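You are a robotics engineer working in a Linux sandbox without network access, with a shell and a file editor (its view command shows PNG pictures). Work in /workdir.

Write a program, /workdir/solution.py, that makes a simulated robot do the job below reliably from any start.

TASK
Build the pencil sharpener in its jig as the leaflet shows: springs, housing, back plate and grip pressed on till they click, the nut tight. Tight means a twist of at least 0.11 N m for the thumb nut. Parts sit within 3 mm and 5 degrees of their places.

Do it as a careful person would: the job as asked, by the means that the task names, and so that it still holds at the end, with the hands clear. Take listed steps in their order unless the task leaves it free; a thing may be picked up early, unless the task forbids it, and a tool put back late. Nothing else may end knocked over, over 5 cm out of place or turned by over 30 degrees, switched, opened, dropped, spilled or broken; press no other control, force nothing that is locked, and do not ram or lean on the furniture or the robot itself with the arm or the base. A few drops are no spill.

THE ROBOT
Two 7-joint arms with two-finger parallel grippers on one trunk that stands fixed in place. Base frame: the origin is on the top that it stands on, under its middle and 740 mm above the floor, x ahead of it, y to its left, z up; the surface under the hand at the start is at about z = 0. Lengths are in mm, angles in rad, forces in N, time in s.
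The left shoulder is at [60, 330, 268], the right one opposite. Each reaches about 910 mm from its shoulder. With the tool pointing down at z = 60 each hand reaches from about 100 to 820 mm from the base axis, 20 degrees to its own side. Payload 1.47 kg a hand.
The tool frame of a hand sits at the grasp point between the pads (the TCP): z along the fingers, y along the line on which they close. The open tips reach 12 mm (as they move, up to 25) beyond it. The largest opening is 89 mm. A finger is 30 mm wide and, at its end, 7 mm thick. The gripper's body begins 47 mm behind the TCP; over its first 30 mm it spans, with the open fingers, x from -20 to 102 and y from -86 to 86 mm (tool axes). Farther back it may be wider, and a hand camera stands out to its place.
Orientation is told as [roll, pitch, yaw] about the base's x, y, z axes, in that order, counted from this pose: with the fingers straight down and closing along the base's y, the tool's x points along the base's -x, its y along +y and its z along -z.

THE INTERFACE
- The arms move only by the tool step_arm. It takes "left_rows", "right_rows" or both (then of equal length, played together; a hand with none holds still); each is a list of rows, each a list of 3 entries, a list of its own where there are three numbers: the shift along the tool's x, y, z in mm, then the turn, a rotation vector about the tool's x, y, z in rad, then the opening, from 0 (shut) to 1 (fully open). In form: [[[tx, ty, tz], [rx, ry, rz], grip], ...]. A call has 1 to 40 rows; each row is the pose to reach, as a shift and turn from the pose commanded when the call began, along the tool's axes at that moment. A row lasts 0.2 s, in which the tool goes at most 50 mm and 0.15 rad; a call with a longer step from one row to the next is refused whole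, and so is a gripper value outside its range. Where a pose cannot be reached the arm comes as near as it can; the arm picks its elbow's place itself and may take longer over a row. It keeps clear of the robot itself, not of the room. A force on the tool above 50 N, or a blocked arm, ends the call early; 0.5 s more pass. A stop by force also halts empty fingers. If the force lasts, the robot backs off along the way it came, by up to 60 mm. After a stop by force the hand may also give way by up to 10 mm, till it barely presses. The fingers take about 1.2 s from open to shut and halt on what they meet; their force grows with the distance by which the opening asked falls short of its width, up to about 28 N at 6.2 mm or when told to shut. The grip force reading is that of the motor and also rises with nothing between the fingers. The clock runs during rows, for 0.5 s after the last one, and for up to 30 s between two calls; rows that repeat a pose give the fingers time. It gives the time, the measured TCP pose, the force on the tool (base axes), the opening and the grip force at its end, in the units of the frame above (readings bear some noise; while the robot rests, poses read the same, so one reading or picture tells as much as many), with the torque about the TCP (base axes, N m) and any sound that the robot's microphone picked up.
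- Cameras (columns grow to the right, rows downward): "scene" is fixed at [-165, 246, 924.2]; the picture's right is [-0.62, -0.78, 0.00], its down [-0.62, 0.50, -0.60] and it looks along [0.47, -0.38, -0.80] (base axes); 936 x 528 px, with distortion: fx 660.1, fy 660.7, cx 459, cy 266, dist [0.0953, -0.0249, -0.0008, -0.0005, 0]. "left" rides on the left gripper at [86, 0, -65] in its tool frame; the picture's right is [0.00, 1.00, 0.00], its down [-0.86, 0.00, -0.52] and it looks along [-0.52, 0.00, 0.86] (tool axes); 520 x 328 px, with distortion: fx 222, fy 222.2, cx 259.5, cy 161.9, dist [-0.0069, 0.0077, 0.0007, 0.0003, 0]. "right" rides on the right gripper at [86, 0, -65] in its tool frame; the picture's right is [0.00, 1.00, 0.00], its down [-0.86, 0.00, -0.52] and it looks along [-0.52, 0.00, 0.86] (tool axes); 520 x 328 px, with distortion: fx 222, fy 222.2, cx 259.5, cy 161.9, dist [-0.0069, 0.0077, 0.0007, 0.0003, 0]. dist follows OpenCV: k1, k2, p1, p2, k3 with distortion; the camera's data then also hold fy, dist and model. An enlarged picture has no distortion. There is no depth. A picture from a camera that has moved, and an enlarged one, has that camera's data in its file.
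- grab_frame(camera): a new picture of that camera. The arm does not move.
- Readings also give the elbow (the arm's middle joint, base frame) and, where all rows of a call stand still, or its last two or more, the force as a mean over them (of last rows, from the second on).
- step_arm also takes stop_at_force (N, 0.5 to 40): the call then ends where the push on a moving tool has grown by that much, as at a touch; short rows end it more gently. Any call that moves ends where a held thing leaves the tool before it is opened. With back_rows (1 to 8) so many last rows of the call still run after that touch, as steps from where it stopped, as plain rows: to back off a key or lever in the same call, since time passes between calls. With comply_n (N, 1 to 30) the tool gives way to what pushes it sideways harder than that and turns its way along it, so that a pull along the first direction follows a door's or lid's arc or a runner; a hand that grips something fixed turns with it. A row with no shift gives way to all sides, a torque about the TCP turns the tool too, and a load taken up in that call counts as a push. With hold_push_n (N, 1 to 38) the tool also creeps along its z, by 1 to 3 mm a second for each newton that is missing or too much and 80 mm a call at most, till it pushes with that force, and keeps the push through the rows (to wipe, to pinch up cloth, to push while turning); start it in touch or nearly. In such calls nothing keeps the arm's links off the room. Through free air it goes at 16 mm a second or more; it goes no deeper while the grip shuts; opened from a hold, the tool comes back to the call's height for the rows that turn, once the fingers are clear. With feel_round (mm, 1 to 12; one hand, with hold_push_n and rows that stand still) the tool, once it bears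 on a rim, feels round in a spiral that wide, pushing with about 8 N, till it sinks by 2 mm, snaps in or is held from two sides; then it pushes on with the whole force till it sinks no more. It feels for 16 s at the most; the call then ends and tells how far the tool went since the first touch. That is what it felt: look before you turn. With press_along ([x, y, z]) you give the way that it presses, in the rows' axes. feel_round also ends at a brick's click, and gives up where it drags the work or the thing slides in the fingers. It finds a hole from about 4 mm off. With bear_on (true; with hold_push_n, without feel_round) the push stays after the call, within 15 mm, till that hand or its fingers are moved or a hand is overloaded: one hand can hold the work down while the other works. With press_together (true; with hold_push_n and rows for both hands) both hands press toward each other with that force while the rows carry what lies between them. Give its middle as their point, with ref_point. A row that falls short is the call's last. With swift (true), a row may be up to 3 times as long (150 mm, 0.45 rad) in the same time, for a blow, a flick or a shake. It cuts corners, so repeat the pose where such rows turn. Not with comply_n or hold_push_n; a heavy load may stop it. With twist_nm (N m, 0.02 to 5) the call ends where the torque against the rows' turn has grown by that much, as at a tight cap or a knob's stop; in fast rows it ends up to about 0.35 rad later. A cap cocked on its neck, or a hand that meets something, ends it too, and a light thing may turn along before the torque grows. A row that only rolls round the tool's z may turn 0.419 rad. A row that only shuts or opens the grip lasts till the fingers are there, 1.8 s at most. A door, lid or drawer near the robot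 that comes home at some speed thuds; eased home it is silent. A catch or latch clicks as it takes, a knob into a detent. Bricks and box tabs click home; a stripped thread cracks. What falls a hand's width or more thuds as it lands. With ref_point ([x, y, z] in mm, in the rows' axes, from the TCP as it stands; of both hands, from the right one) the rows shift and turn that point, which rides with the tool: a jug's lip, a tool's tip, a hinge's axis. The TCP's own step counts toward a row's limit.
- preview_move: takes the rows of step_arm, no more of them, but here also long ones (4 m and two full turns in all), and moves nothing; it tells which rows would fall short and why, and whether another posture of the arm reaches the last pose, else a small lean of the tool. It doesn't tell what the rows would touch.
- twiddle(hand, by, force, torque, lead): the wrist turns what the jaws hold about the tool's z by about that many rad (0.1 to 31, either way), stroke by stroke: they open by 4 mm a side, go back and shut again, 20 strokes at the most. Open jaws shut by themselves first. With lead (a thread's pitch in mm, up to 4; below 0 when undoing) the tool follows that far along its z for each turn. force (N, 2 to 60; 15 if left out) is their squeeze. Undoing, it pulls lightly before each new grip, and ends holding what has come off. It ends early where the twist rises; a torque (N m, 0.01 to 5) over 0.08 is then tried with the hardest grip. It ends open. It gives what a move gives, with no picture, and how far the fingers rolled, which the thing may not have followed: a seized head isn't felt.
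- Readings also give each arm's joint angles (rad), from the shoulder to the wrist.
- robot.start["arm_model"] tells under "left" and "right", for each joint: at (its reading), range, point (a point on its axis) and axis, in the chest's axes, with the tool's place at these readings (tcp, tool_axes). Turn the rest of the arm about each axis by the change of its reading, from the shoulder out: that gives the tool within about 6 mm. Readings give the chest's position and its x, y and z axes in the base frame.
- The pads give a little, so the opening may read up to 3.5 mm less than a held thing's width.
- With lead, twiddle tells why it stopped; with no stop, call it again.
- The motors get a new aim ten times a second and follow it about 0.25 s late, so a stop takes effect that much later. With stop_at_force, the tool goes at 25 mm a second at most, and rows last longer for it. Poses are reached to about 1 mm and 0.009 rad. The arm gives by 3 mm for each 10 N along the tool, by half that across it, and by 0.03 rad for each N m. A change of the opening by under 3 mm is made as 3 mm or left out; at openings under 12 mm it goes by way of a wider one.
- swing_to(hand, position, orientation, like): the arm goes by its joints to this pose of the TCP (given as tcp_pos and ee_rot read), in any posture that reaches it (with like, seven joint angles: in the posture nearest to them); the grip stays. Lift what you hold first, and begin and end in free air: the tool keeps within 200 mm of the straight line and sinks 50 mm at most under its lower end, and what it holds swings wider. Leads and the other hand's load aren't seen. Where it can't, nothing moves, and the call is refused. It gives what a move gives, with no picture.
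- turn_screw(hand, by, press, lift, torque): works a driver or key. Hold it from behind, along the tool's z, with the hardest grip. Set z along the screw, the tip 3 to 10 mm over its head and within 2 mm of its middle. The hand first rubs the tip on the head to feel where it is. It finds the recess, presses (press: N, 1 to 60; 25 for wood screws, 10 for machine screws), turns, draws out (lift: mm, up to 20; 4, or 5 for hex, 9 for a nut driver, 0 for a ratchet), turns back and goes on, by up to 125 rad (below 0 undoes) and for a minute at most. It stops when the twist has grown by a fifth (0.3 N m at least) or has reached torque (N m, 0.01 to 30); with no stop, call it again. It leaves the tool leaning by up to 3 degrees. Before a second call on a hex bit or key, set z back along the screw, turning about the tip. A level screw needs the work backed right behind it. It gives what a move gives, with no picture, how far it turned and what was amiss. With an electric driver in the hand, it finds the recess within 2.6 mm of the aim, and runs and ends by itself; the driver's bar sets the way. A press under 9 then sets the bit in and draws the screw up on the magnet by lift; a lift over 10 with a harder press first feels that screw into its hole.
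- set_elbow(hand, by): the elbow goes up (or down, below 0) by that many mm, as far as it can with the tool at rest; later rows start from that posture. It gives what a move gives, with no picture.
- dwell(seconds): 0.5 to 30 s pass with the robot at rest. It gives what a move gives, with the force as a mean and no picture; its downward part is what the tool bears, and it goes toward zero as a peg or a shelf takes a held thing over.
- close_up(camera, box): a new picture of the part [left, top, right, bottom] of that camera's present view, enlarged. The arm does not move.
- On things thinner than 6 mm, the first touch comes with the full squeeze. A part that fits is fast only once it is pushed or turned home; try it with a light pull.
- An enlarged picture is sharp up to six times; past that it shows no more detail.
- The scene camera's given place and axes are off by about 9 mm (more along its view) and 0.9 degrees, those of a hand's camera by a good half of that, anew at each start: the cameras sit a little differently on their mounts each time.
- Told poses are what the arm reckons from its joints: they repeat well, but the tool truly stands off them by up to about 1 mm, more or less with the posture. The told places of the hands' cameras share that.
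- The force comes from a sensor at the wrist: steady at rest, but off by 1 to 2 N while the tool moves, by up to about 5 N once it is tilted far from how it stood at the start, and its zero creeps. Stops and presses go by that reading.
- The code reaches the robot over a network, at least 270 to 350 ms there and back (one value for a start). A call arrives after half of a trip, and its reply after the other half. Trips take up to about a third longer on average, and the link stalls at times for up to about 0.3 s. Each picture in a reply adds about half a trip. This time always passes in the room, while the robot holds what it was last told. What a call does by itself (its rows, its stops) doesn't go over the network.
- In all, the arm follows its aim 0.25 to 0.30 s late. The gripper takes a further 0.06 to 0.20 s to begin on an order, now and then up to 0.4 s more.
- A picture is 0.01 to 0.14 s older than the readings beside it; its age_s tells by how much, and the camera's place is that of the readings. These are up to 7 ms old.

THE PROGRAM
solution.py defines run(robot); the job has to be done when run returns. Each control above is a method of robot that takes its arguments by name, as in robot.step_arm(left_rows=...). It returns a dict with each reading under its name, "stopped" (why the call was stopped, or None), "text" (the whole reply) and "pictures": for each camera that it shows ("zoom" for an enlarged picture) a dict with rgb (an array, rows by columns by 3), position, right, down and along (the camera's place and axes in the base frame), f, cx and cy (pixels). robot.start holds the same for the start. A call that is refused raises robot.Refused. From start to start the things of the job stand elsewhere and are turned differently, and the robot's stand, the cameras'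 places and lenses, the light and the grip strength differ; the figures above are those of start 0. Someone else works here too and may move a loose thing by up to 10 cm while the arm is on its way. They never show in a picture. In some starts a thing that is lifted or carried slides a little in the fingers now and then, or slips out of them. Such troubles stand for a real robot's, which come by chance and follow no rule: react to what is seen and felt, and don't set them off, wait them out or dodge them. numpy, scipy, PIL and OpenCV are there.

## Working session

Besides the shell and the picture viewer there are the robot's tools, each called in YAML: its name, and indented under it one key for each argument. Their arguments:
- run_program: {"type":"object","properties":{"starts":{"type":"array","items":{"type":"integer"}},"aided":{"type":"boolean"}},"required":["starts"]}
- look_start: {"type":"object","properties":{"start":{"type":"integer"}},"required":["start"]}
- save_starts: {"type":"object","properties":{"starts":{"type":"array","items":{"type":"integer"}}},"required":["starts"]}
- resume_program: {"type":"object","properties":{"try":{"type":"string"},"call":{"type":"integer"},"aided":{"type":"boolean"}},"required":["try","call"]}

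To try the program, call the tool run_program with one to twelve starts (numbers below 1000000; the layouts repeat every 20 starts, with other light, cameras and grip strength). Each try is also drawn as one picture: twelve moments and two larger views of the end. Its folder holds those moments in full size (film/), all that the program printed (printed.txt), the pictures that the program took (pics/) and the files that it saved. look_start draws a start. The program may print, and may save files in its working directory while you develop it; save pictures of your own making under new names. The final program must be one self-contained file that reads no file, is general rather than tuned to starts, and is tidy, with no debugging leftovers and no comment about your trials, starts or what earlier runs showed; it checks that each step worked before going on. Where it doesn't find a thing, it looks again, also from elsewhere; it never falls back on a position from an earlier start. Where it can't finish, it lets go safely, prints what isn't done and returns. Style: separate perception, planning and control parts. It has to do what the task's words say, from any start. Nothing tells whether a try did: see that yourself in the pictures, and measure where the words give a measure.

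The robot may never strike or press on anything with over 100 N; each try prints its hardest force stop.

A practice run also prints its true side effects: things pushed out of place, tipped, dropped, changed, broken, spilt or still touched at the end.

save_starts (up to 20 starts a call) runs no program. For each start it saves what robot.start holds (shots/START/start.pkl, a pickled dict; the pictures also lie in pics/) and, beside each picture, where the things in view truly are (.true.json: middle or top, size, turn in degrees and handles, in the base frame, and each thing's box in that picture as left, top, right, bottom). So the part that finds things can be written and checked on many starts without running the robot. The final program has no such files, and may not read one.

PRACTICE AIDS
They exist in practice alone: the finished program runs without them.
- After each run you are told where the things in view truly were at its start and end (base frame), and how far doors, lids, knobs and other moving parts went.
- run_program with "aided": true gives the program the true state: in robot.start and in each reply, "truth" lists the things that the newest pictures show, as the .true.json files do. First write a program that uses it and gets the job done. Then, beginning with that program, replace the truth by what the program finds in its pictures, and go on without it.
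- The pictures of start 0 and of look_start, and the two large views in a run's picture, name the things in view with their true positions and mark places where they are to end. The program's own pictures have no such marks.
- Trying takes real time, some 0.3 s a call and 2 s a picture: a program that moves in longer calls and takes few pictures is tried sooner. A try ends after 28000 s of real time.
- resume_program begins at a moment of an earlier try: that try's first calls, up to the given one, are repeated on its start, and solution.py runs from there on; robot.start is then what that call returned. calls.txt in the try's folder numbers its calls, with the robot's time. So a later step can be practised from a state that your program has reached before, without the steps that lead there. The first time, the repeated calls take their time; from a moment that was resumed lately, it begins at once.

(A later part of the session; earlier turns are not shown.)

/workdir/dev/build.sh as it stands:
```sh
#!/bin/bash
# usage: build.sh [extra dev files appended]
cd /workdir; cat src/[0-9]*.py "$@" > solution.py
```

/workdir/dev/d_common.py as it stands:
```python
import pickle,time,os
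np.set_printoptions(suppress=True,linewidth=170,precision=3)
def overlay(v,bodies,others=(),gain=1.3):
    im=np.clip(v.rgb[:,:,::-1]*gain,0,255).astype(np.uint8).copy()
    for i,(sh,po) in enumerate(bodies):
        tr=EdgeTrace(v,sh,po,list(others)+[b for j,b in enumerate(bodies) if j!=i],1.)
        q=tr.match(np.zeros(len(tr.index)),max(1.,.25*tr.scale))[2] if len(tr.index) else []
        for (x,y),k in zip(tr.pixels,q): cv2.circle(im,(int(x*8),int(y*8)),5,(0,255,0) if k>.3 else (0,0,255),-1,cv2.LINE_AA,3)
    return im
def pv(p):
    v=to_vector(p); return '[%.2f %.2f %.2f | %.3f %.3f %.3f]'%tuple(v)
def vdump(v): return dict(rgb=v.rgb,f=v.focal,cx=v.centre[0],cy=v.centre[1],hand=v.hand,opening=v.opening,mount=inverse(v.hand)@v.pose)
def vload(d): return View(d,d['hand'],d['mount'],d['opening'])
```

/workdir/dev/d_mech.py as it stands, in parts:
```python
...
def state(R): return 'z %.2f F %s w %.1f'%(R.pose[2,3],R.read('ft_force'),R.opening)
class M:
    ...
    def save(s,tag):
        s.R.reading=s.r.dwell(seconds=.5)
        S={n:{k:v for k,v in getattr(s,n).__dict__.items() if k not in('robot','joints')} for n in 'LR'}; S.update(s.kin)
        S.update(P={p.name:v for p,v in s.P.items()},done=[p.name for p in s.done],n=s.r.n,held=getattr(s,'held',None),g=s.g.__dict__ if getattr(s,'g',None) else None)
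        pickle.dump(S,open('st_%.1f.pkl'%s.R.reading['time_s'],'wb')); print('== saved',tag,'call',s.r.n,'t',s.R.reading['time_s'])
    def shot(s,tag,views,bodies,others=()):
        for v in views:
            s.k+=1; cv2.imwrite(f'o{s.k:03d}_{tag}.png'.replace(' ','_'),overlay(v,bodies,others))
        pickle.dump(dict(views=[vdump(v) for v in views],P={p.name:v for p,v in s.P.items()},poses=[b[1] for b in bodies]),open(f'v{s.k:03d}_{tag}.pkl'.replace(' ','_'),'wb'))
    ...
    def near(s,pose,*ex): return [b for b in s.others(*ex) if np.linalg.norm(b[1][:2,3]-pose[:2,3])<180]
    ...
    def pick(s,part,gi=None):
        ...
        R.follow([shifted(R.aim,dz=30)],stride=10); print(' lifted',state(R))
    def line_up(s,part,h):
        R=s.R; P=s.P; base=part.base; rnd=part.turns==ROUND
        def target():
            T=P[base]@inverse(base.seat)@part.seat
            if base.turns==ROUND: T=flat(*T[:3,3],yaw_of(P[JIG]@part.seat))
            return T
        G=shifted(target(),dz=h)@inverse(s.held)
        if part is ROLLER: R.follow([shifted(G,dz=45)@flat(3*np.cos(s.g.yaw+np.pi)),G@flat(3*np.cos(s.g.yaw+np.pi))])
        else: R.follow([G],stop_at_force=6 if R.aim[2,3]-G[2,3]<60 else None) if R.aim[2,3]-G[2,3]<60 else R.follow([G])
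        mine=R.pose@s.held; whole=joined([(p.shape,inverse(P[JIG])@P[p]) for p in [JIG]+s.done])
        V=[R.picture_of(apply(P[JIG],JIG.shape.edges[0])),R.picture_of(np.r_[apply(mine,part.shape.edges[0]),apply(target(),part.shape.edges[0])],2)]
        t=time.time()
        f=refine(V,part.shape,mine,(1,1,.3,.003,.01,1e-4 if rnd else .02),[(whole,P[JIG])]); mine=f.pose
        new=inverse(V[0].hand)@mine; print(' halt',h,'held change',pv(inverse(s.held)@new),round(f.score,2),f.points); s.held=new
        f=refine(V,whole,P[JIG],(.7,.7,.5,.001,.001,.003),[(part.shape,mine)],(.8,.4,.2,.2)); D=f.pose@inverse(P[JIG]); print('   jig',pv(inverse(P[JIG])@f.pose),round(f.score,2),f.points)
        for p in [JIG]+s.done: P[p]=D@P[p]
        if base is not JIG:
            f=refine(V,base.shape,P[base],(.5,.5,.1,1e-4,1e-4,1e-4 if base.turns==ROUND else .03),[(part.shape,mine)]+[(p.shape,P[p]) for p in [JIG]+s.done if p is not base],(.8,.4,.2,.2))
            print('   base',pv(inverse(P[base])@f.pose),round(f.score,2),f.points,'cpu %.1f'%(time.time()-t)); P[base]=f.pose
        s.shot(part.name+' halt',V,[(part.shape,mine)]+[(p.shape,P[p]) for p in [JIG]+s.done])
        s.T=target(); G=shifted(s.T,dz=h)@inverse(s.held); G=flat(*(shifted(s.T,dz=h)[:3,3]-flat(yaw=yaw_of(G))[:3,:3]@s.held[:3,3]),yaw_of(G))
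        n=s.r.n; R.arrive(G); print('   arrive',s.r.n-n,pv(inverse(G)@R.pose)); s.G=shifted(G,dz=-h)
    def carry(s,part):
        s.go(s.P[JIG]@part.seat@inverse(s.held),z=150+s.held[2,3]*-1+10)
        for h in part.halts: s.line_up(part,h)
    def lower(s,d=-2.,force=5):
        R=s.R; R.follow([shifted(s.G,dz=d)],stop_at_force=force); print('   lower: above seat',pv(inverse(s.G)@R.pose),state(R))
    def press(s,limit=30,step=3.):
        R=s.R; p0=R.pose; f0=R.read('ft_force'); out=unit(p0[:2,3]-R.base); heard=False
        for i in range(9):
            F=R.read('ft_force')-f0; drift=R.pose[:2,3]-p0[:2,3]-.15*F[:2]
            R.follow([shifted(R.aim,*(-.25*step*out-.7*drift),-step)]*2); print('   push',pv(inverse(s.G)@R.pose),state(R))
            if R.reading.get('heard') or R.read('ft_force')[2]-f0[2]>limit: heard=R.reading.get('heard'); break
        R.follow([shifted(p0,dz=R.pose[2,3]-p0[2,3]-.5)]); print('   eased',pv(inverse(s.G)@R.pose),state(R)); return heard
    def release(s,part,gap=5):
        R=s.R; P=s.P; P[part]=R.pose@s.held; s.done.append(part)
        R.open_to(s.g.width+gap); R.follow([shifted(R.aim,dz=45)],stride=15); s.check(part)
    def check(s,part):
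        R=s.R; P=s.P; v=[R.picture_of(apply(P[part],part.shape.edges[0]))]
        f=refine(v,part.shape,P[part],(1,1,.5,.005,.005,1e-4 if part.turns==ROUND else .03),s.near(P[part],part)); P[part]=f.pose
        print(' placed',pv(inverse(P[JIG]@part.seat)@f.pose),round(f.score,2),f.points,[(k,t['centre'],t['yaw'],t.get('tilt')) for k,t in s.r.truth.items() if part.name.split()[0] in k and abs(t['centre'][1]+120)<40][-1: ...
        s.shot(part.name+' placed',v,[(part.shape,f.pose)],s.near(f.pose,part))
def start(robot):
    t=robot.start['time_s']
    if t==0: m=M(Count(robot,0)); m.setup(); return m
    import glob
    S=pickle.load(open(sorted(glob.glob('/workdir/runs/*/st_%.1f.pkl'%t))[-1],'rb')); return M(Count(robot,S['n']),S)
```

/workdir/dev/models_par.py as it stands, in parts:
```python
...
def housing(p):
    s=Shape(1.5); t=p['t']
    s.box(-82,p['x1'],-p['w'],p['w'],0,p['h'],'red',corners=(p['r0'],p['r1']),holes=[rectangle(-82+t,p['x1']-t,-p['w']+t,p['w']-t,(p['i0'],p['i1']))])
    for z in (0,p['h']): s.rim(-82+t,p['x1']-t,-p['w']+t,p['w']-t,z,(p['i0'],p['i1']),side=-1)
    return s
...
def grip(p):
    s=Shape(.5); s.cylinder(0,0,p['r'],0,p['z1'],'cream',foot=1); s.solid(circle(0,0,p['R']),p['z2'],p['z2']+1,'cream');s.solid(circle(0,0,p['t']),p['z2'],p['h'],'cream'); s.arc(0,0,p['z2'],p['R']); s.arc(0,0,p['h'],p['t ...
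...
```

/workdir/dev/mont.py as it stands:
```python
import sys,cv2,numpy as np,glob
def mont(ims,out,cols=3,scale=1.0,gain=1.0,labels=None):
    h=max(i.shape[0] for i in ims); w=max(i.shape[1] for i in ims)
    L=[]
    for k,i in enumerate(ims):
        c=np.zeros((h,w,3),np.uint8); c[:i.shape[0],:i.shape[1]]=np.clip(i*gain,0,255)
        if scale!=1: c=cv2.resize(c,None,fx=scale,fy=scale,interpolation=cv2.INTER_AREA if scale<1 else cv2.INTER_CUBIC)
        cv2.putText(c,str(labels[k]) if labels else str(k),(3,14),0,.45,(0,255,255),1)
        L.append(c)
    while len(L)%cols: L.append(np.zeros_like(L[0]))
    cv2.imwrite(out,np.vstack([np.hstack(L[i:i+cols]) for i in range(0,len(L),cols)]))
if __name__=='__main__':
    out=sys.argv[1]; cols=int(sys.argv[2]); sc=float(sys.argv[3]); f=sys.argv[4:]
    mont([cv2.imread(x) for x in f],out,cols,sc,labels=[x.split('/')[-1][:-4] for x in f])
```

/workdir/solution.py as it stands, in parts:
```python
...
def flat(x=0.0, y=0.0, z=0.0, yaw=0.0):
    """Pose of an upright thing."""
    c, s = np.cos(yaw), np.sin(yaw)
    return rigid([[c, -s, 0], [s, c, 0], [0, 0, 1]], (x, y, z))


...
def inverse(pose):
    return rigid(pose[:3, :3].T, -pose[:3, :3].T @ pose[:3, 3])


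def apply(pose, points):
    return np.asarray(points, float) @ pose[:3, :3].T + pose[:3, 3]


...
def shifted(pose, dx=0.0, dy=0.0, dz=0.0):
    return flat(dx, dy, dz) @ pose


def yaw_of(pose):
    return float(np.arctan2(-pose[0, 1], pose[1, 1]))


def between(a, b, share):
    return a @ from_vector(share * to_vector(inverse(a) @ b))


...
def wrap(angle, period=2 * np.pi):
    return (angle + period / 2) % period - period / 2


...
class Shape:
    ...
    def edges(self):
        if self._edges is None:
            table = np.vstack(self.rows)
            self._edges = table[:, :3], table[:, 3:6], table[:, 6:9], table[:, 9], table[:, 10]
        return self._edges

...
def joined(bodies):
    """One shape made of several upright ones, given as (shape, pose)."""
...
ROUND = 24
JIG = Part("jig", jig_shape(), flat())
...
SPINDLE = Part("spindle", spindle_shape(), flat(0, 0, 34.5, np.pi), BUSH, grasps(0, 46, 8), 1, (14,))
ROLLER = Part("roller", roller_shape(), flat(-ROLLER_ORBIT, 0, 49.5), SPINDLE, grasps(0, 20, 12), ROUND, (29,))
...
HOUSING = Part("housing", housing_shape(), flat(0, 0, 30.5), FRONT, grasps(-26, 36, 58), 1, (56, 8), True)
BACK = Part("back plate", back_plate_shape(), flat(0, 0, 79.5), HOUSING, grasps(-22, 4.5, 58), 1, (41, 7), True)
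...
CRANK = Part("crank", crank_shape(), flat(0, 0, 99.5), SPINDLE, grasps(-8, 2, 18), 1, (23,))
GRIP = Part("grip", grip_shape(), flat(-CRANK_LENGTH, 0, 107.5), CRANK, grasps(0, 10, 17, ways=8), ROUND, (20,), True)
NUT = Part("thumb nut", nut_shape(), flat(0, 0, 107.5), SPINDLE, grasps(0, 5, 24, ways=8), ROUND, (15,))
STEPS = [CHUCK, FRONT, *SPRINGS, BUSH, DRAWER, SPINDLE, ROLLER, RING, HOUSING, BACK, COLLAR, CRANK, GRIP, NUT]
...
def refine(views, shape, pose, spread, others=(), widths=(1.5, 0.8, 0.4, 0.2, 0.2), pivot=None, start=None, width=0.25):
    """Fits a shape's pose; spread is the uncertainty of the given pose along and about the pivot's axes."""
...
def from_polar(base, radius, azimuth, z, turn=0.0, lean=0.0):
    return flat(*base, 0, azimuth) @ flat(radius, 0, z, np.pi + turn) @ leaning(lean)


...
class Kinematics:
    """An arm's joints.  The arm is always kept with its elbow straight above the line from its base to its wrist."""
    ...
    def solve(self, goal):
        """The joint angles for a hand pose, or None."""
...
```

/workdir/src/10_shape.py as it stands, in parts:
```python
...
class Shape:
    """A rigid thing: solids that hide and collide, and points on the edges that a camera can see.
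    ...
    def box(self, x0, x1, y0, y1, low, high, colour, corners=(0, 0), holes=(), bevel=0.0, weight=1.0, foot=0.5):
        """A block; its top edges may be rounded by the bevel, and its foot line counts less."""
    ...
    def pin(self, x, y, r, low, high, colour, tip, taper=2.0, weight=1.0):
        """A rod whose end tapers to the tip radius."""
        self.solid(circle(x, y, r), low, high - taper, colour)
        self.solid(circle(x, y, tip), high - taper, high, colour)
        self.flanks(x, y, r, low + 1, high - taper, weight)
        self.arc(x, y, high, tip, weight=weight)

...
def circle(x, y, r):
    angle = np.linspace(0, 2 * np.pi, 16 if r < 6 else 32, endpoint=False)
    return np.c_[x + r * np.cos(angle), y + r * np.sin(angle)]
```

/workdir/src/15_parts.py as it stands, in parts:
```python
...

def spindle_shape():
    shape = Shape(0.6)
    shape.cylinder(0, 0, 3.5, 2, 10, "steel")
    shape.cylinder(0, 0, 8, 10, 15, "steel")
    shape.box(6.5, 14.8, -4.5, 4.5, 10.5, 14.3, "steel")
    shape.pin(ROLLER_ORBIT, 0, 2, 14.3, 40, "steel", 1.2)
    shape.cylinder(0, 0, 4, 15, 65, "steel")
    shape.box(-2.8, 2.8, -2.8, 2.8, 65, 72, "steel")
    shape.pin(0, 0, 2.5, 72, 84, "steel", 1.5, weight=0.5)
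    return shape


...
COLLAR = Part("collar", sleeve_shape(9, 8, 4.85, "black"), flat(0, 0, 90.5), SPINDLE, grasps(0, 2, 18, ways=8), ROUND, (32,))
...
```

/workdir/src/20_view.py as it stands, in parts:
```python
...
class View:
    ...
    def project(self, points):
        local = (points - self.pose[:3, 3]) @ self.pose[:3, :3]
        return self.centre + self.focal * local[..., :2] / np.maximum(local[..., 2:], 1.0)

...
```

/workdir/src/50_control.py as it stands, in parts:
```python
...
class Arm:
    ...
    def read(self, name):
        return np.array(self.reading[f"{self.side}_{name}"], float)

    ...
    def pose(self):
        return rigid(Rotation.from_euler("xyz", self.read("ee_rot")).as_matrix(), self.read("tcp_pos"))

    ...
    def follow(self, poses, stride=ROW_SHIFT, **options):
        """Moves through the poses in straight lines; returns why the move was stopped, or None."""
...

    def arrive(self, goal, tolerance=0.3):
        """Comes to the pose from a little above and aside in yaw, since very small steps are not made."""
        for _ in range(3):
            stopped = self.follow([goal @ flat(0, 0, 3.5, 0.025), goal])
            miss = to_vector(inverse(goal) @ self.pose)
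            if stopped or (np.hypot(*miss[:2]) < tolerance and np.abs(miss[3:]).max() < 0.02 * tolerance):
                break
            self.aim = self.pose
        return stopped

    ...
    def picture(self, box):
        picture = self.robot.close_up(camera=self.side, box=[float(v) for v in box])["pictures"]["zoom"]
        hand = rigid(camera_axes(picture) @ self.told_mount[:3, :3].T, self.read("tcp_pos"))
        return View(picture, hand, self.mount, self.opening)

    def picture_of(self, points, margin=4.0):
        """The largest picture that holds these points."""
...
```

View /workdir/pics/m.png

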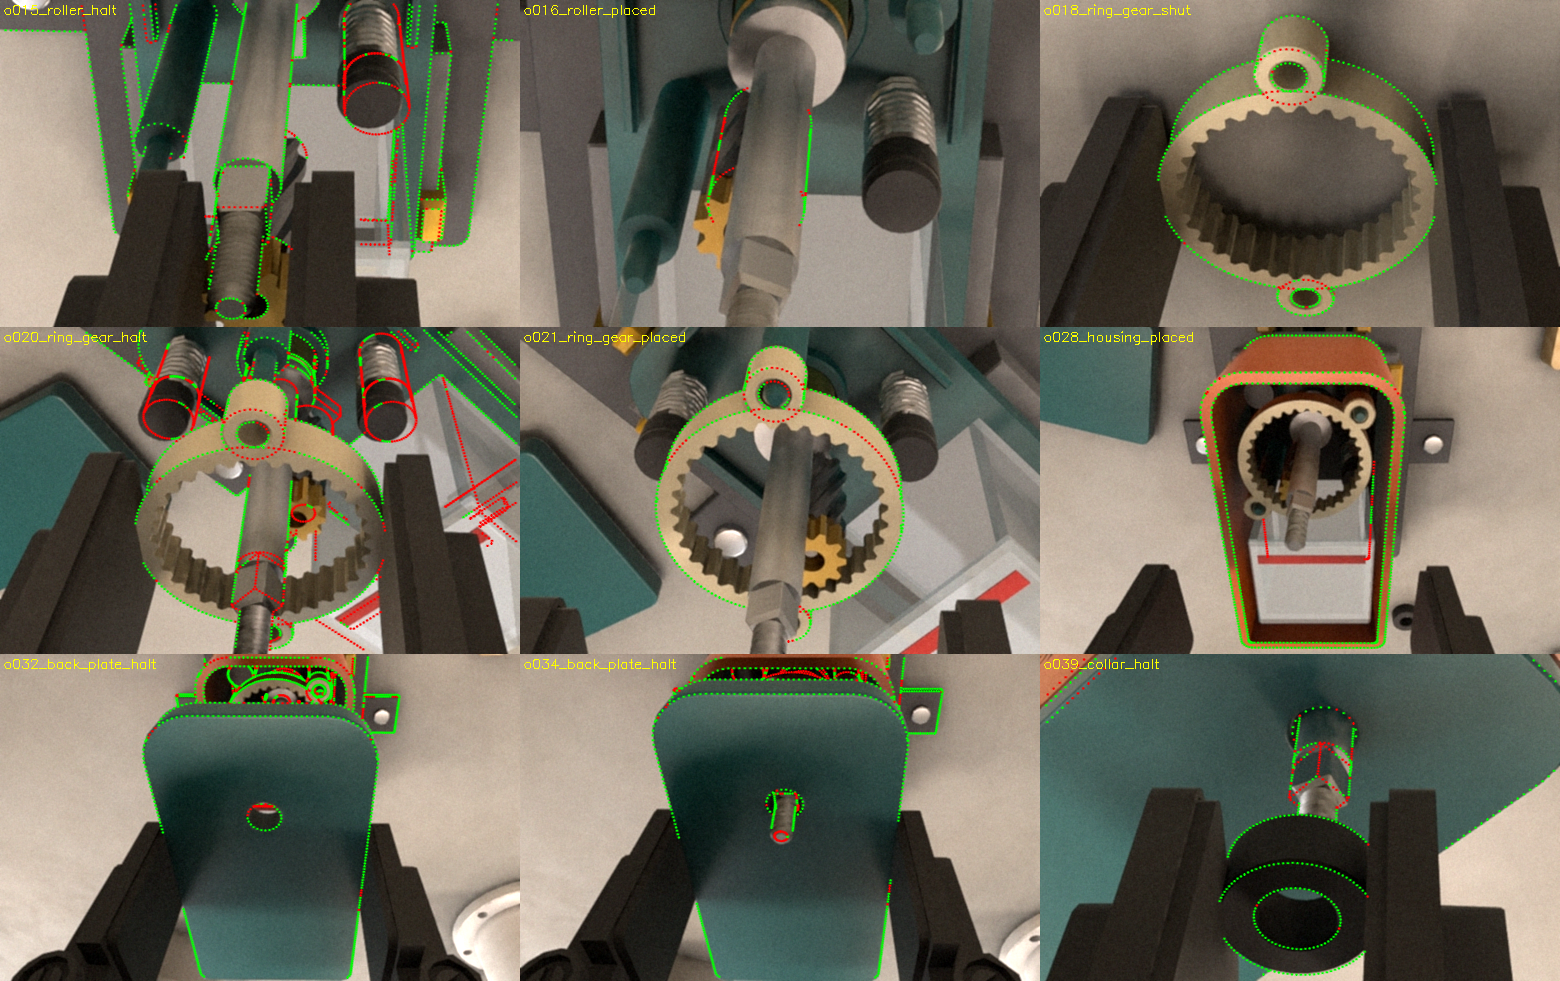

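```bash
cd /workdir
python3 - <<'E'
s=open('/workdir/src/50_control.py').read()
s=s.replace("stopped = self.follow([goal @ flat(0, 0, 3.5, 0.025), goal])","stopped = self.follow([goal @ flat(0, 0, 3.5, wiggle), goal], stop_at_force=6)").replace("def arrive(self, goal, tolerance=0.3):","def arrive(self, goal, tolerance=0.3, wiggle=0.025):")
open('/workdir/src/50_control.py','w').write(s)
s=open('/workdir/dev/d_mech.py').read()
a=s.index("    def line_up(s,"); b=s.index("    def carry(s,")
s=s[:a]+'''    def rejig(s,V,extra):
        P=s.P; rel={p:inverse(P[JIG])@P[p] for p in s.done}; whole=joined([(JIG.shape,flat())]+[(p.shape,r) for p,r in rel.items() if p is not SPINDLE])
        f=refine(V,whole,P[JIG],(.7,.7,.3,1e-4,1e-4,.003),extra+([(SPINDLE.shape,P[SPINDLE])] if SPINDLE in rel else []),(.8,.4,.2,.2)); print('   jig',pv(inverse(P[JIG])@f.pose),round(f.score,2),f.points)
        P[JIG]=flat(*f.pose[:3,3],yaw_of(f.pose))
        for p,r in rel.items(): P[p]=P[JIG]@r
    def refit(s,base,V,extra):
        P=s.P; oth=extra+[(p.shape,P[p]) for p in [JIG]+s.done if p is not base]
        if base is SPINDLE: f=max((refine(V,base.shape,P[base]@flat(yaw=a),(.4,.4,.05,.015,.015,.1),oth,(1.2,.8,.4,.2,.15),pivot=P[base]@flat(z=10)) for a in(0,-.25,.25)),key=lambda f:f.score)
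        else: f=refine(V,base.shape,P[base],(.5,.5,.05,1e-4,1e-4,1e-4 if base.turns==ROUND else .03),oth,(.8,.4,.2,.2))
        print('   base',base.name,pv(inverse(P[JIG]@base.seat)@f.pose),round(f.score,2),f.points,'top',apply(inverse(P[JIG])@f.pose,[0,0,72])[:2] if base is SPINDLE else ''); P[base]=f.pose
    def line_up(s,part,h):
        R=s.R; P=s.P; base=part.base; rnd=part.turns==ROUND
        def target():
            T=P[base]@inverse(base.seat)@part.seat; N=P[JIG]@part.seat
            if part is BACK and h>20: T[:2,3]=apply(P[SPINDLE],[0,0,72])[:2]
            elif base is SPINDLE and part is not ROLLER: T[:2,3]=apply(P[SPINDLE],[0,0,72 if part is not NUT else 84])[:2]
            return flat(*T[:2,3],N[2,3],yaw_of(N if rnd or base.turns==ROUND else T))
        def hand(T): return flat(*(T[:3,3]-flat(yaw=yaw_of(T@inverse(s.held)))[:3,:3]@s.held[:3,3]),yaw_of(T@inverse(s.held)))
        G=hand(shifted(target(),dz=h))
        if R.aim[2,3]-G[2,3]>30 and h==part.halts[0]: R.follow([shifted(G,dz=10)])
        if h!=part.halts[0]: R.follow([shifted(R.aim,dz=G[2,3]-R.aim[2,3])],stop_at_force=5); print('   down to halt',pv(inverse(G)@R.pose),state(R))
        R.follow([G],stop_at_force=5)
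        mine=R.pose@s.held
        V=[R.picture_of(apply(P[JIG],JIG.shape.edges[0])),R.picture_of(np.r_[apply(mine,part.shape.edges[0]),apply(target(),part.shape.edges[0])],2)]
        f=refine(V,part.shape,mine,(1,1,.2,.003,.01,1e-4 if rnd else .02),[(p.shape,P[p]) for p in [JIG]+s.done]); mine=f.pose
        new=inverse(V[0].hand)@mine; print(' halt',h,'held change',pv(inverse(s.held)@new),round(f.score,2),f.points); s.held=new
        s.rejig(V,[(part.shape,mine)])
        if base is not JIG: s.refit(base,V,[(part.shape,mine)])
        s.shot(part.name+' halt',V,[(part.shape,mine)]+[(p.shape,P[p]) for p in [JIG]+s.done])
        s.T=target(); G=hand(shifted(s.T,dz=h))
        n=s.r.n; R.arrive(G,wiggle=.025 if h>20 or rnd else 0); print('   arrive',s.r.n-n,pv(inverse(G)@R.pose)); s.G=shifted(G,dz=-h)
'''+s[b:]
a=s.index("    def check(s,"); b=s.index("def start(robot)")
s=s[:a]+'''    def check(s,part):
        R=s.R; P=s.P; rel=inverse(P[JIG])@P[part]; P[part]=P[JIG]@flat(*rel[:2,3],part.seat[2,3],yaw_of(rel))
        V=[R.picture_of(apply(P[part],part.shape.edges[0]))]
        if SPINDLE in s.done: V.append(R.picture_of(apply(P[SPINDLE],[(0,0,50),(0,0,84)]),12))
        f=refine(V,part.shape,P[part],(1,1,.5,.005,.005,1e-4 if part.turns==ROUND else .03),s.near(P[part],part))
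        print(' placed',pv(inverse(P[JIG]@part.seat)@f.pose),round(f.score,2),f.points,[(k,t['centre'],t['yaw'],t.get('tilt')) for k,t in s.r.truth.items() if (part.name.split()[0] in k or k=='spindle') and abs(t['centre'][1]+120)<60][-2:])
        s.refit(part,V,[])
        if SPINDLE in s.done and part is not SPINDLE: s.refit(SPINDLE,V,[])
        s.shot(part.name+' placed',V,[(p.shape,P[p]) for p in s.done[-1:]+[SPINDLE]*(SPINDLE in s.done[:-1])],s.near(P[part],part,SPINDLE))
'''+s[b:]
open('/workdir/dev/d_mech.py','w').write(s)
E
cat > dev/d_run.py <<'E'
def insert(m,part,d):
    R=m.R
    for k,(dx,dy) in enumerate([(0,0),(.8,0),(-.8,0),(0,.8),(0,-.8)]):
        if k: R.follow([shifted(R.aim,dz=2)]); R.arrive(shifted(m.G,dx,dy,R.pose[2,3]-m.G[2,3]),wiggle=0)
        R.follow([shifted(m.G,dx,dy,d)],stop_at_force=5); print('   lower: above seat',pv(inverse(m.G)@R.pose),state(R))
        h=R.pose[2,3]-m.G[2,3]
        if h<max(d,0)+(3.2 if part.clicks else 1.5): return True
        if k==0: m.shot(part.name+' jam',[R.picture_of(apply(m.T,part.shape.edges[0]),20)],[])
    return False
def tr(m):
    v=m.R.picture([130,60,390,224]); m.shot('nut',[v],[])
    print('     ',[(k,t['centre'],t['yaw']) for k,t in m.r.truth.items() if k in('crank','thumb nut','spindle')])
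def run(robot):
    m=start(robot); R=m.R; P=m.P
    P[JIG]=flat(296.34,-120,.4,0)
    for p in m.done: P[p]=P[JIG]@p.seat
    P[SPINDLE]=P[SPINDLE]@flat(yaw=-.28)
    R.follow([shifted(R.aim,dz=10)]); m.check(HOUSING)
    for part in STEPS[len(m.done):-1]:
        m.pick(part); m.carry(part)
        if not insert(m,part,-2): m.save(part.name+' jam'); return
        if part.clicks: m.press(36)
        if part is CRANK:
            a=wrap(yaw_of(P[JIG])-yaw_of(m.T)); C=flat(*m.T[:3,3]); D=C@flat(yaw=a)@inverse(C); R.follow([between(R.aim,D@R.aim,.5),D@R.aim],stop_at_force=6); P[SPINDLE]=D@P[SPINDLE]; print('   turned',a,state(R),R.read('ft_torque'))
        m.release(part,5); m.save(part.name)
    # nut: lean over it
    part=NUT; print(m.r.truth.get('thumb nut'))
    try: m.pick(part); m.carry(part)
    except Exception as e: print('nut',repr(e)); m.save('nut fail'); return
    m.lower(5,3); m.save('nut on tip'); tr(m)
    for by in (3,10,31,31,31):
        R.reading=m.r.twiddle(hand='right',by=by,lead=.8,torque=.16); print(R.reading['text'].split('time_s')[0][-500:],state(R),R.reading['time_s']); tr(m)
    m.save('twiddled')
E
dev/build.sh dev/d_common.py dev/d_mech.py dev/d_run.py; python3 - <<'E'
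exec(open('/workdir/solution.py').read())
st=pickle.load(open('/workdir/shots/0/start.pkl','rb')); K=Kinematics(st['arm_model']['right'],st['chest position'])
for r in (167,172,180,190): print(r,K.solve(from_polar(K.base,r,0,28)),K.solve(from_polar(K.base,r,0,28,2)))
E
```

```text
167 None None
172 None None
180 None None
190 None None
```

```bash
cd /workdir; python3 - <<'E'
exec(open('/workdir/solution.py').read())
st=pickle.load(open('/workdir/shots/0/start.pkl','rb')); K=Kinematics(st['arm_model']['right'],st['chest position'])
K.limits=K.limits*3-[1,0]
for a in [(167,0,28),(190,0,28),(220,0,28),(167,0,100),(167,0,200),(130,0,28,0,.15),(104,0,28,0,.3),(96,0,28,0,.45),(104,0,150,0,.3),(104,0,28,.5,.3)]: print(a,K.solve(from_polar(K.base,*a)))
E
```

```text
(167, 0, 28) [ 0.    -0.759  0.     3.312 -0.     0.588  0.   ]
(190, 0, 28) [ 0.    -0.562  0.     3.228 -0.     0.475  0.   ]
(220, 0, 28) [ 0.    -0.388  0.     3.125 -0.     0.405  0.   ]
(167, 0, 100) [ 0.    -1.178  0.     3.207 -0.     1.113  0.   ]
(167, 0, 200) [ 0.    -1.232  0.     2.934 -0.     1.439  0.   ]
(130, 0, 28, 0, 0.15) [ 0.    -0.835  0.     3.306  0.     0.821  0.   ]
(104, 0, 28, 0, 0.3) [ 0.    -0.733  0.     3.258  0.     0.917  0.   ]
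(96, 0, 28, 0, 0.45) [ 0.    -0.494  0.     3.154  0.     0.932  0.   ]
(104, 0, 150, 0, 0.3) [ 0.    -1.15   0.     3.021  0.     1.57   0.   ]
(104, 0, 28, 0.5, 0.3) [ 0.174 -0.779  0.     3.278 -0.118  0.931 -0.242]
```

resume_program:
  try: "020_start0"
  call: 278
  aided: true

```text
start 0: the program ran to its end; ended at 634 s after 145 calls; force stops 0; side effects: cs grip is still touched; picture: runs/021_start0/film.png
truly, at the start (base frame, mm): chuck middle [200.0, -7.0, 23.0], turned -58.0 degrees; front plate middle [379.0, 164.0, 29.0], turned -106.0 degrees; bush middle [273.0, -282.0, 7.0], turned -95.0 degrees; spindle middle [336.0, -254.0, 44.0], turned -87.0 degrees; fluted roller middle [338.0, -306.0, 26.0], turned -87.0 degrees; ring gear middle [260.0, -343.0, 4.0], turned -83.0 degrees; clear drawer middle [203.0, 78.0, 27.0], turned -80.0 degrees; collar middle [144.0, -174.0, 4.0], turned -107.0 degrees; crank middle [219.0, -442.0, 12.0], turned -128.0 degrees; feed spring middle [341.0, -351.0, 27.0], turned -87.0 degrees; feed spring middle [343.0, -396.0, 27.0], turned -87.0 degrees; housing middle [225.0, 265.0, 26.0], turned -102.0 degrees; back plate middle [314.0, 9.0, 6.0], turned -16.0 degrees; crank grip middle [378.0, -509.0, 13.0], turned -99.0 degrees; leaflet middle [540.0, -252.0, 133.0], turned -76.0 degrees; pegged block middle [339.0, -321.0, 12.0], turned -87.0 degrees
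truly, at the end (base frame, mm): chuck middle [305.0, -120.0, 33.0], turned -90.0 degrees; front plate middle [270.0, -120.0, 52.0], turned -90.0 degrees; bush middle [297.0, -119.0, 38.0], turned -72.0 degrees; spindle middle [293.0, -119.0, 77.0], turned 169.0 degrees; clear drawer middle [242.0, -120.0, 50.0], turned -90.0 degrees; collar middle [297.0, -120.0, 95.0], turned -118.0 degrees; crank middle [274.0, -114.0, 109.0], turned 170.0 degrees; feed spring middle [313.0, -103.0, 46.0], turned -46.0 degrees; housing middle [270.0, -120.0, 57.0], turned -90.0 degrees; back plate middle [270.0, -120.0, 86.0], turned -91.0 degrees; thumb nut middle [127.0, -483.0, 7.0], turned -94.0 degrees; crank grip middle [249.0, -117.0, 129.0], turned -30.0 degrees; pegged block middle [338.0, -321.0, 12.0], turned -87.0 degrees; leaflet middle [540.0, -252.0, 133.0], turned -76.0 degrees
 298 top [0.049 0.401]
   arrive 3 [-0.18 0.09 0.39 | 0.003 0.005 -0.001]
   # 366 step_arm stopped in row 1 (right hand): touch's line, as far along as {}
   lower: above seat [0.04 0.54 5.89 | -0.005 0.005 -0.001] z 133.30 F [-0.7  0.8  0. ] w 18.1
   # 372 step_arm stopped in row 1 (right hand): touch's line, as far along as {}
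   lower: above seat [-1.32 -0.74 6.49 | 0.002 -0.005 -0.001] z 133.90 F [-0.6  0.7  0.8] w 18.1
   lower: above seat [0.40 0.29 -0.51 | -0.007 -0.001 0.004] z 126.90 F [-0.8  0.7  4.4] w 18.1
   turned 0.4817151535151636 z 126.90 F [-0.8  0.8  4.7] w 18.1 [-0.12 -0.09  0.  ]
 placed [-0.53 0.04 -0.33 | 0.000 -0.002 -0.147] 0.45 628 [('spindle', [293.0, -119.0, 77.0], 170.0, 1), ('crank', [273.0, -116.0, 109.0], 171.0, 10)]
   base crank [-0.38 0.08 0.00 | -0.000 0.000 -0.053] 0.3 634 top 
   base spindle [0.45 -0.39 0.02 | -0.000 0.009 -0.230] 0.42 150 top [-1.07   0.425]
== saved crank call 383 t 579.9
grip look [0.76 -0.32 -0.09 | -0.000 0.000 -0.000] 0.49 [('[0.80 -0.31 -0.06 | 0.000 0.000 1.204]', 0.57), ('[8.33 5.89 0.03 | -0.000 0.000 1.204]', 0.22)]
 at grasp [0.01 -0.58 -0.07 | -0.004 -0.000 0.003] z 35.20 F [-0.6  0.6  0.3] w 30.8
 shut z 35.50 F [-0.6  0.7  0.3] w 16.4 in hand [0.64 -0.04 -0.35 | 0.002 0.001 -0.003] 0.63
 lifted z 65.10 F [-0.6  0.7  0. ] w 16.4
 halt 20 held change [-0.32 -0.20 -0.29 | -0.004 0.005 -0.000] 0.68 240
   jig [-0.39 0.23 -0.23 | 0.000 -0.000 -0.003] 0.5 2156
   base crank [-1.46 0.37 0.00 | -0.000 -0.000 -0.071] 0.28 481 top 
   arrive 2 [0.07 -0.09 0.83 | -0.000 -0.002 -0.001]
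   # 403 step_arm stopped in row 1 (right hand): touch's line, as far along as {}
   lower: above seat [0.28 -0.16 7.93 | -0.000 -0.002 -0.001] z 151.60 F [-0.8  0.6  1.1] w 16.4
   # 407 step_arm stopped in row 1 (right hand): touch's line, as far along as {}
   lower: above seat [-0.42 0.55 8.23 | -0.000 -0.002 -0.001] z 151.90 F [-0.7  0.8  1.3] w 16.4
   # 412 step_arm stopped in row 1 (right hand): touch's line, as far along as {}
   lower: above seat [0.43 -0.73 8.03 | -0.000 -0.002 -0.001] z 151.70 F [-1.   0.6  1.5] w 16.4
   # 417 step_arm stopped in row 1 (right hand): touch's line, as far along as {}
   lower: above seat [-0.85 -1.01 8.23 | -0.000 -0.002 -0.001] z 151.90 F [-1.   0.7  1.4] w 16.4
   # 422 step_arm stopped in row 1 (right hand): touch's line, as far along as {}
   lower: above seat [1.13 0.27 7.73 | -0.000 0.004 0.004] z 151.40 F [-0.5  0.6  0.3] w 16.4
== saved grip jam call 423 t 634.1
```

```bash
cd /workdir; grep -v -e 'step_arm stopped' -e ' lifted' -e 'at grasp' runs/021_start0/printed.txt | sed 's/0\.000/0/g; s/-0 /0 /g' | cut -c1-150 | head -46 | grep -v ' jig '; cd runs/021_start0; python3 ../../dev/mont.py ../../pics/m.png 3 1 o*back_plate_placed* $(ls o*crank_halt* | tail -1) o*crank_placed* $(ls o*grip_halt* | tail -1)
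```

```text
 placed [0.25 0.79 -0.08 | 0 -0.002 -0.005] 0.83 676 [('spindle', [292.0, -118.0, 77.0], 158.0, 0), ('housing', [270.0, -119.0, 57.0], -90.0, 0)]
   base housing [0.19 0.77 -0.05 | 0 0 -0.005] 0.82 676 top 
   base spindle [0.29 -0.87 0.00 | 0 0.002 -0.423] 0.63 828 top [-0.409  0.898]
back plate look [1.33 -1.20 0.01 | 0 0 0.005] 0.76 [('[1.35 -1.05 -0.12 | 0 0 0.007]', 0.85), ('[-50.78 -1.41 -0.09 | 0 0 -3.135]', 0.6)]
 shut z 25.90 F [-0.5  0.7  0.1] w 58.0 in hand [0.97 -0.07 -0.15 | -0.003 0.001 -0.001] 0.67
 halt 41 held change [-0.10 0.05 -0.22 | 0.003 -0.004 -0.002] 0.74 443
   base housing [0.11 0.29 -0.02 | 0 0 -0.006] 0.76 252 top 
   arrive 3 [0.32 0.70 -0.12 | 0 0 0]
   down to halt [1.04 0.60 -1.02 | -0.002 0 0] z 112.30 F [-0.7  0.8 -0.2] w 58.0
 halt 7 held change [0.05 0.01 -0.08 | 0 -0.003 0.002] 0.74 448
   base housing [0.12 0.39 -0.01 | 0 0 -0.004] 0.85 135 top 
   arrive 3 [0.48 0.12 0.41 | 0.012 0.002 -0.005]
   lower: above seat [-0.12 -0.38 0.71 | 0 0 -0.006] z 107.10 F [-0.7  0.7  0.6] w 58.0
   push [-0.22 -0.38 0.61 | -0.002 0 -0.006] z 107.00 F [-1.5  0.2  6.3] w 58.0
   push [-0.42 -0.38 0.51 | -0.004 0.002 -0.004] z 106.90 F [-2.9 -0.7 12.6] w 58.0
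   push [-0.32 -0.48 0.31 | -0.005 0.003 -0.006] z 106.70 F [-2.2 -3.6 18.8] w 58.0
   # 313 step_arm None {'heard': 'snap'}
   push [-0.12 0.02 -0.59 | -0.004 0.007 -0.006] z 105.80 F [-2.1 -3.1 21.9] w 58.0
   eased [-0.32 0.02 -0.39 | -0.003 0.003 -0.006] z 106.00 F [-0.4  0.5  0.5] w 58.0
 placed [0.56 0.19 -0.29 | -0.001 0.004 -0.008] 0.81 382 [('spindle', [293.0, -118.0, 77.0], 159.0, 0), ('back plate', [270.0, -120.0, 86.0], -91.0, 0
   base back plate [0.69 0.15 -0.01 | 0 0 -0.008] 0.8 381 top 
   base spindle [0.19 -0.41 0.00 | 0.001 -0.001 -0.323] 0.64 436 top [-0.103  0.46 ]
== saved back plate call 319 t 484.1
collar look [0.15 0.16 -0.22 | 0 0 0] 0.67 [('[0.05 0.14 -0.32 | 0 0 -0.227]', 0.87), ('[0.10 0.17 -0.26 | 0 0 -0.227]', 0.87)]
 shut z 26.70 F [-0.6  0.6  0.1] w 17.2 in hand [0.29 -0.08 0.11 | -0.001 0.003 0.002] 0.65
 halt 32 held change [0.15 -0.00 -0.05 | 0.002 -0.019 0.001] 0.7 219
   base spindle [0.43 -0.55 0.00 | 0.009 -0.010 -0.391] 0.53 340 top [0.431 1.047]
   arrive 3 [-0.50 -0.07 0.19 | -0.003 0.002 0.006]
   lower: above seat [0.49 0.07 0.29 | -0.004 0 -0.003] z 118.30 F [-0.6  0.7  0.6] w 17.2
 placed [-0.41 0.30 0.01 | -0.005 0.002 -0.003] 0.72 454 [('spindle', [293.0, -118.0, 77.0], 159.0, 0), ('collar', [296.0, -119.0, 95.0], -120.0, 0)]
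   base collar [-0.41 0.33 0.00 | 0 0 -0.003] 0.71 454 top 
   base spindle [0.74 -0.16 0.01 | -0.003 -0.003 -0.399] 0.62 360 top [-0.603 -0.063]
== saved collar call 345 t 522.3
crank look [-3.62 1.52 -0.00 | 0 0 -0.005] 0.03 [('[-21.30 21.40 -0.32 | 0 0 1.570]', 0.75), ('[-23.65 -21.78 -0.15 | 0 0 -1.685]', 0.45)]
 shut z 26.60 F [-0.3  0.8  0.1] w 18.1 in hand [0.75 -0.11 0.00 | -0.001 0 0.006] 0.65
 halt 23 held change [-0.12 -0.00 -0.15 | -0.001 0.003 0.001] 0.67 508
   base spindle [0.53 -0.53 0.02 | 0 -0.008 -0.482] 0.67 298 top [0.049 0.401]
   arrive 3 [-0.18 0.09 0.39 | 0.003 0.005 -0.001]
   lower: above seat [0.04 0.54 5.89 | -0.005 0.005 -0.001] z 133.30 F [-0.7  0.8  0. ] w 18.1
   lower: above seat [-1.32 -0.74 6.49 | 0.002 -0.005 -0.001] z 133.90 F [-0.6  0.7  0.8] w 18.1
   lower: above seat [0.40 0.29 -0.51 | -0.007 -0.001 0.004] z 126.90 F [-0.8  0.7  4.4] w 18.1
   turned 0.4817151535151636 z 126.90 F [-0.8  0.8  4.7] w 18.1 [-0.12 -0.09  0.  ]
```

View /workdir/pics/m.png

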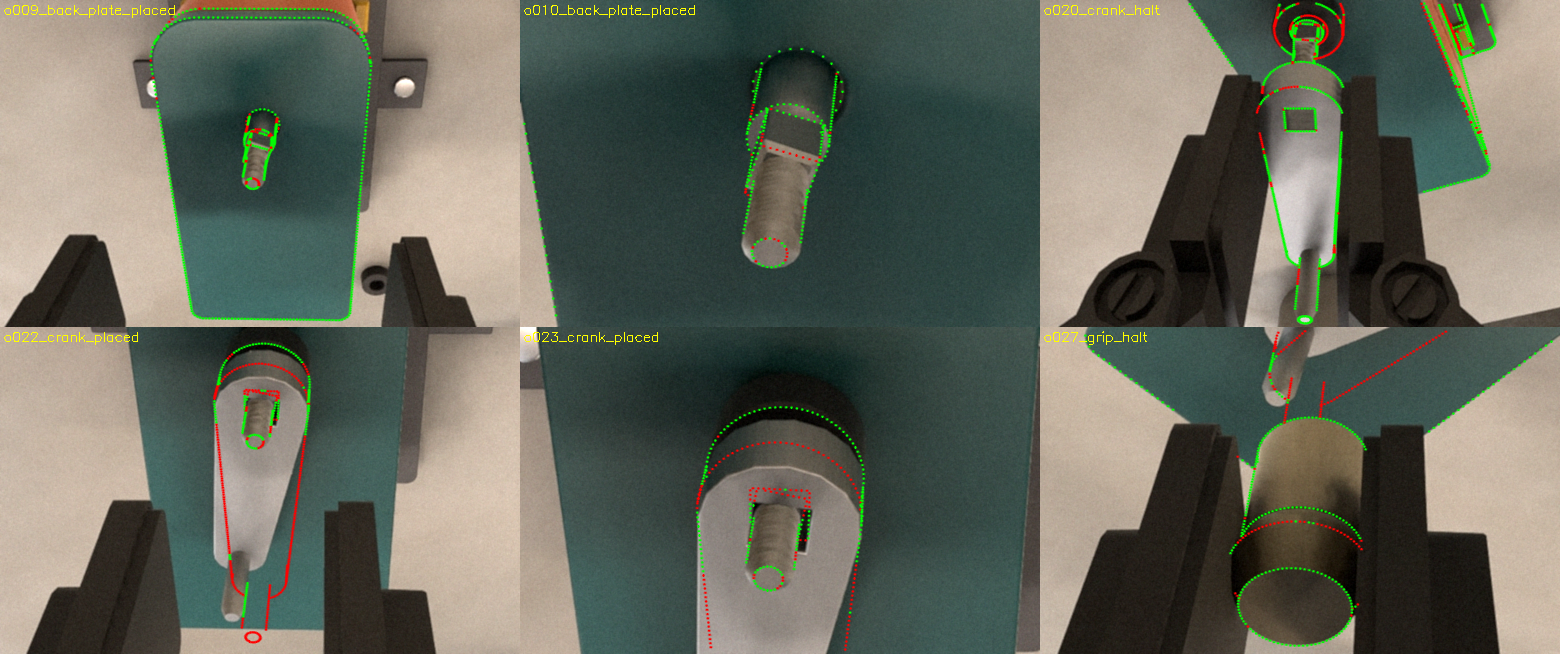

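```bash
cd /workdir
cat > dev/off.py <<'E'
import glob,sys
for f in sorted(glob.glob('/workdir/src/[0-9]*.py')): exec(open(f).read())
exec(open('/workdir/dev/d_common.py').read())
sys.path.insert(0,'/workdir/dev'); from mont import mont
E
python3 - <<'E'
exec(open('/workdir/dev/off.py').read())
ims=[]
for f in ['back_plate_placed','collar_placed','collar_halt']:
    d=pickle.load(open(glob.glob(f'/workdir/runs/021_start0/v*{f}.pkl')[0],'rb')); v=vload(d['views'][-1]); S=d['P']['spindle']
    c=v.project(apply(S,[0,0,72])).astype(int); x0,y0=max(0,c[0]-65),max(0,c[1]-100)
    im=cv2.resize(np.clip(v.rgb[y0:y0+210,x0:x0+130,::-1]*2.,0,255).astype(np.uint8),None,fx=3.5,fy=3.5,interpolation=cv2.INTER_CUBIC)
    S=flat(*S[:3,3],np.pi-.37)
    for z in (65,70,72,84):
        for x,y in[(-2.8,-2.8),(-2.8,2.8),(2.8,2.8),(2.8,-2.8)]:
            p=(v.project(apply(S,[x,y,z]))-(x0,y0)+.5)*3.5-.5; cv2.circle(im,tuple(p.round().astype(int)),2,(0,0,255),-1)
    ims.append(im)
mont(ims,'/workdir/pics/m.png',3)
E
```

```text
(no output)
```

View /workdir/pics/m.png

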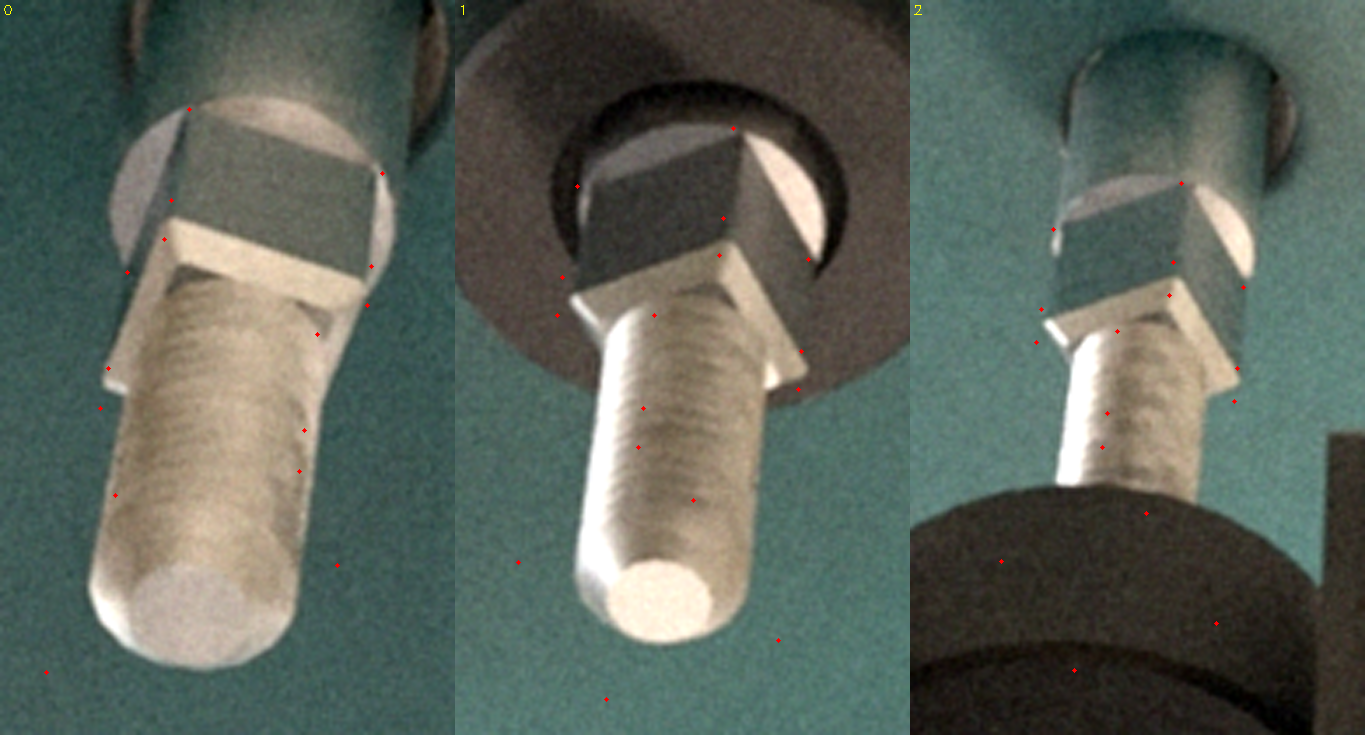

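```bash
cd /workdir; python3 - <<'E'
s=open('src/15_parts.py').read()
s=s.replace('''    shape.box(-2.8, 2.8, -2.8, 2.8, 65, 72, "steel")
    shape.pin(0, 0, 2.5, 72, 84, "steel", 1.5, weight=0.5)''','''    shape.box(-2.8, 2.8, -2.8, 2.8, 65, 71, "steel", weight=2, foot=1)
    shape.pin(0, 0, 2.5, 72, 84, "steel", 1.5, taper=1)''').replace('''def spindle_shape():
    shape = Shape(0.6)''','''def spindle_shape():
    shape = Shape(0.5)''')
open('src/15_parts.py','w').write(s)
exec(open('/workdir/dev/off.py').read())
for f in ['housing_placed','back_plate_placed','collar_halt','collar_placed','crank_halt']:
    d=pickle.load(open(glob.glob(f'/workdir/runs/021_start0/v*{f}.pkl')[0],'rb')); V=[vload(v) for v in d['views']]; S=d['P']['spindle']; P=d['P']
    oth=[(p.shape,P[p.name]) for p in [JIG]+STEPS[:13] if p is not SPINDLE and p.name in P]+([(COLLAR.shape if 'collar' in f else CRANK.shape,d['poses'][0])] if 'halt' in f else [])
    S=flat(*S[:3,3],np.pi-.37)
    print(f,[(round(wrap(yaw_of(k.pose)-np.pi),3),round(k.score,2)) for k in [refine(V,SPINDLE.shape,S@flat(yaw=a),(.4,.4,.05,.015,.015,.2),oth,(1.2,.8,.4,.2,.15),pivot=S@flat(z=10)) for a in(0,-.25,.25)]])
E
python3 - <<'E'
s=open('/workdir/dev/d_run.py').read()
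a=s.index("    P[JIG]=flat(296.34"); b=s.index("        m.pick(part); m.carry(part)\n        if not")
s=s[:a]+"    P[CRANK]=flat(219,-442,.4,np.radians(52))@flat(21.5)\n    for part in [CRANK]:\n"+s[b:]
s=s.replace("state(R),R.read('ft_torque'))","state(R),R.read('ft_torque')); tr(m)")
open('/workdir/dev/d_run.py','w').write(s)
E
dev/build.sh dev/d_common.py dev/d_mech.py dev/d_run.py
```

```text
housing_placed [(-0.298, 0.59), (-0.418, 0.64), (-0.294, 0.59)]
back_plate_placed [(-0.354, 0.68), (-0.355, 0.68), (-0.353, 0.68)]
collar_halt [(-0.383, 0.64), (-0.383, 0.64), (-0.382, 0.64)]
collar_placed [(-0.389, 0.78), (-0.39, 0.78), (-0.389, 0.78)]
crank_halt [(-0.444, 0.69), (-0.445, 0.69), (-0.441, 0.69)]
```

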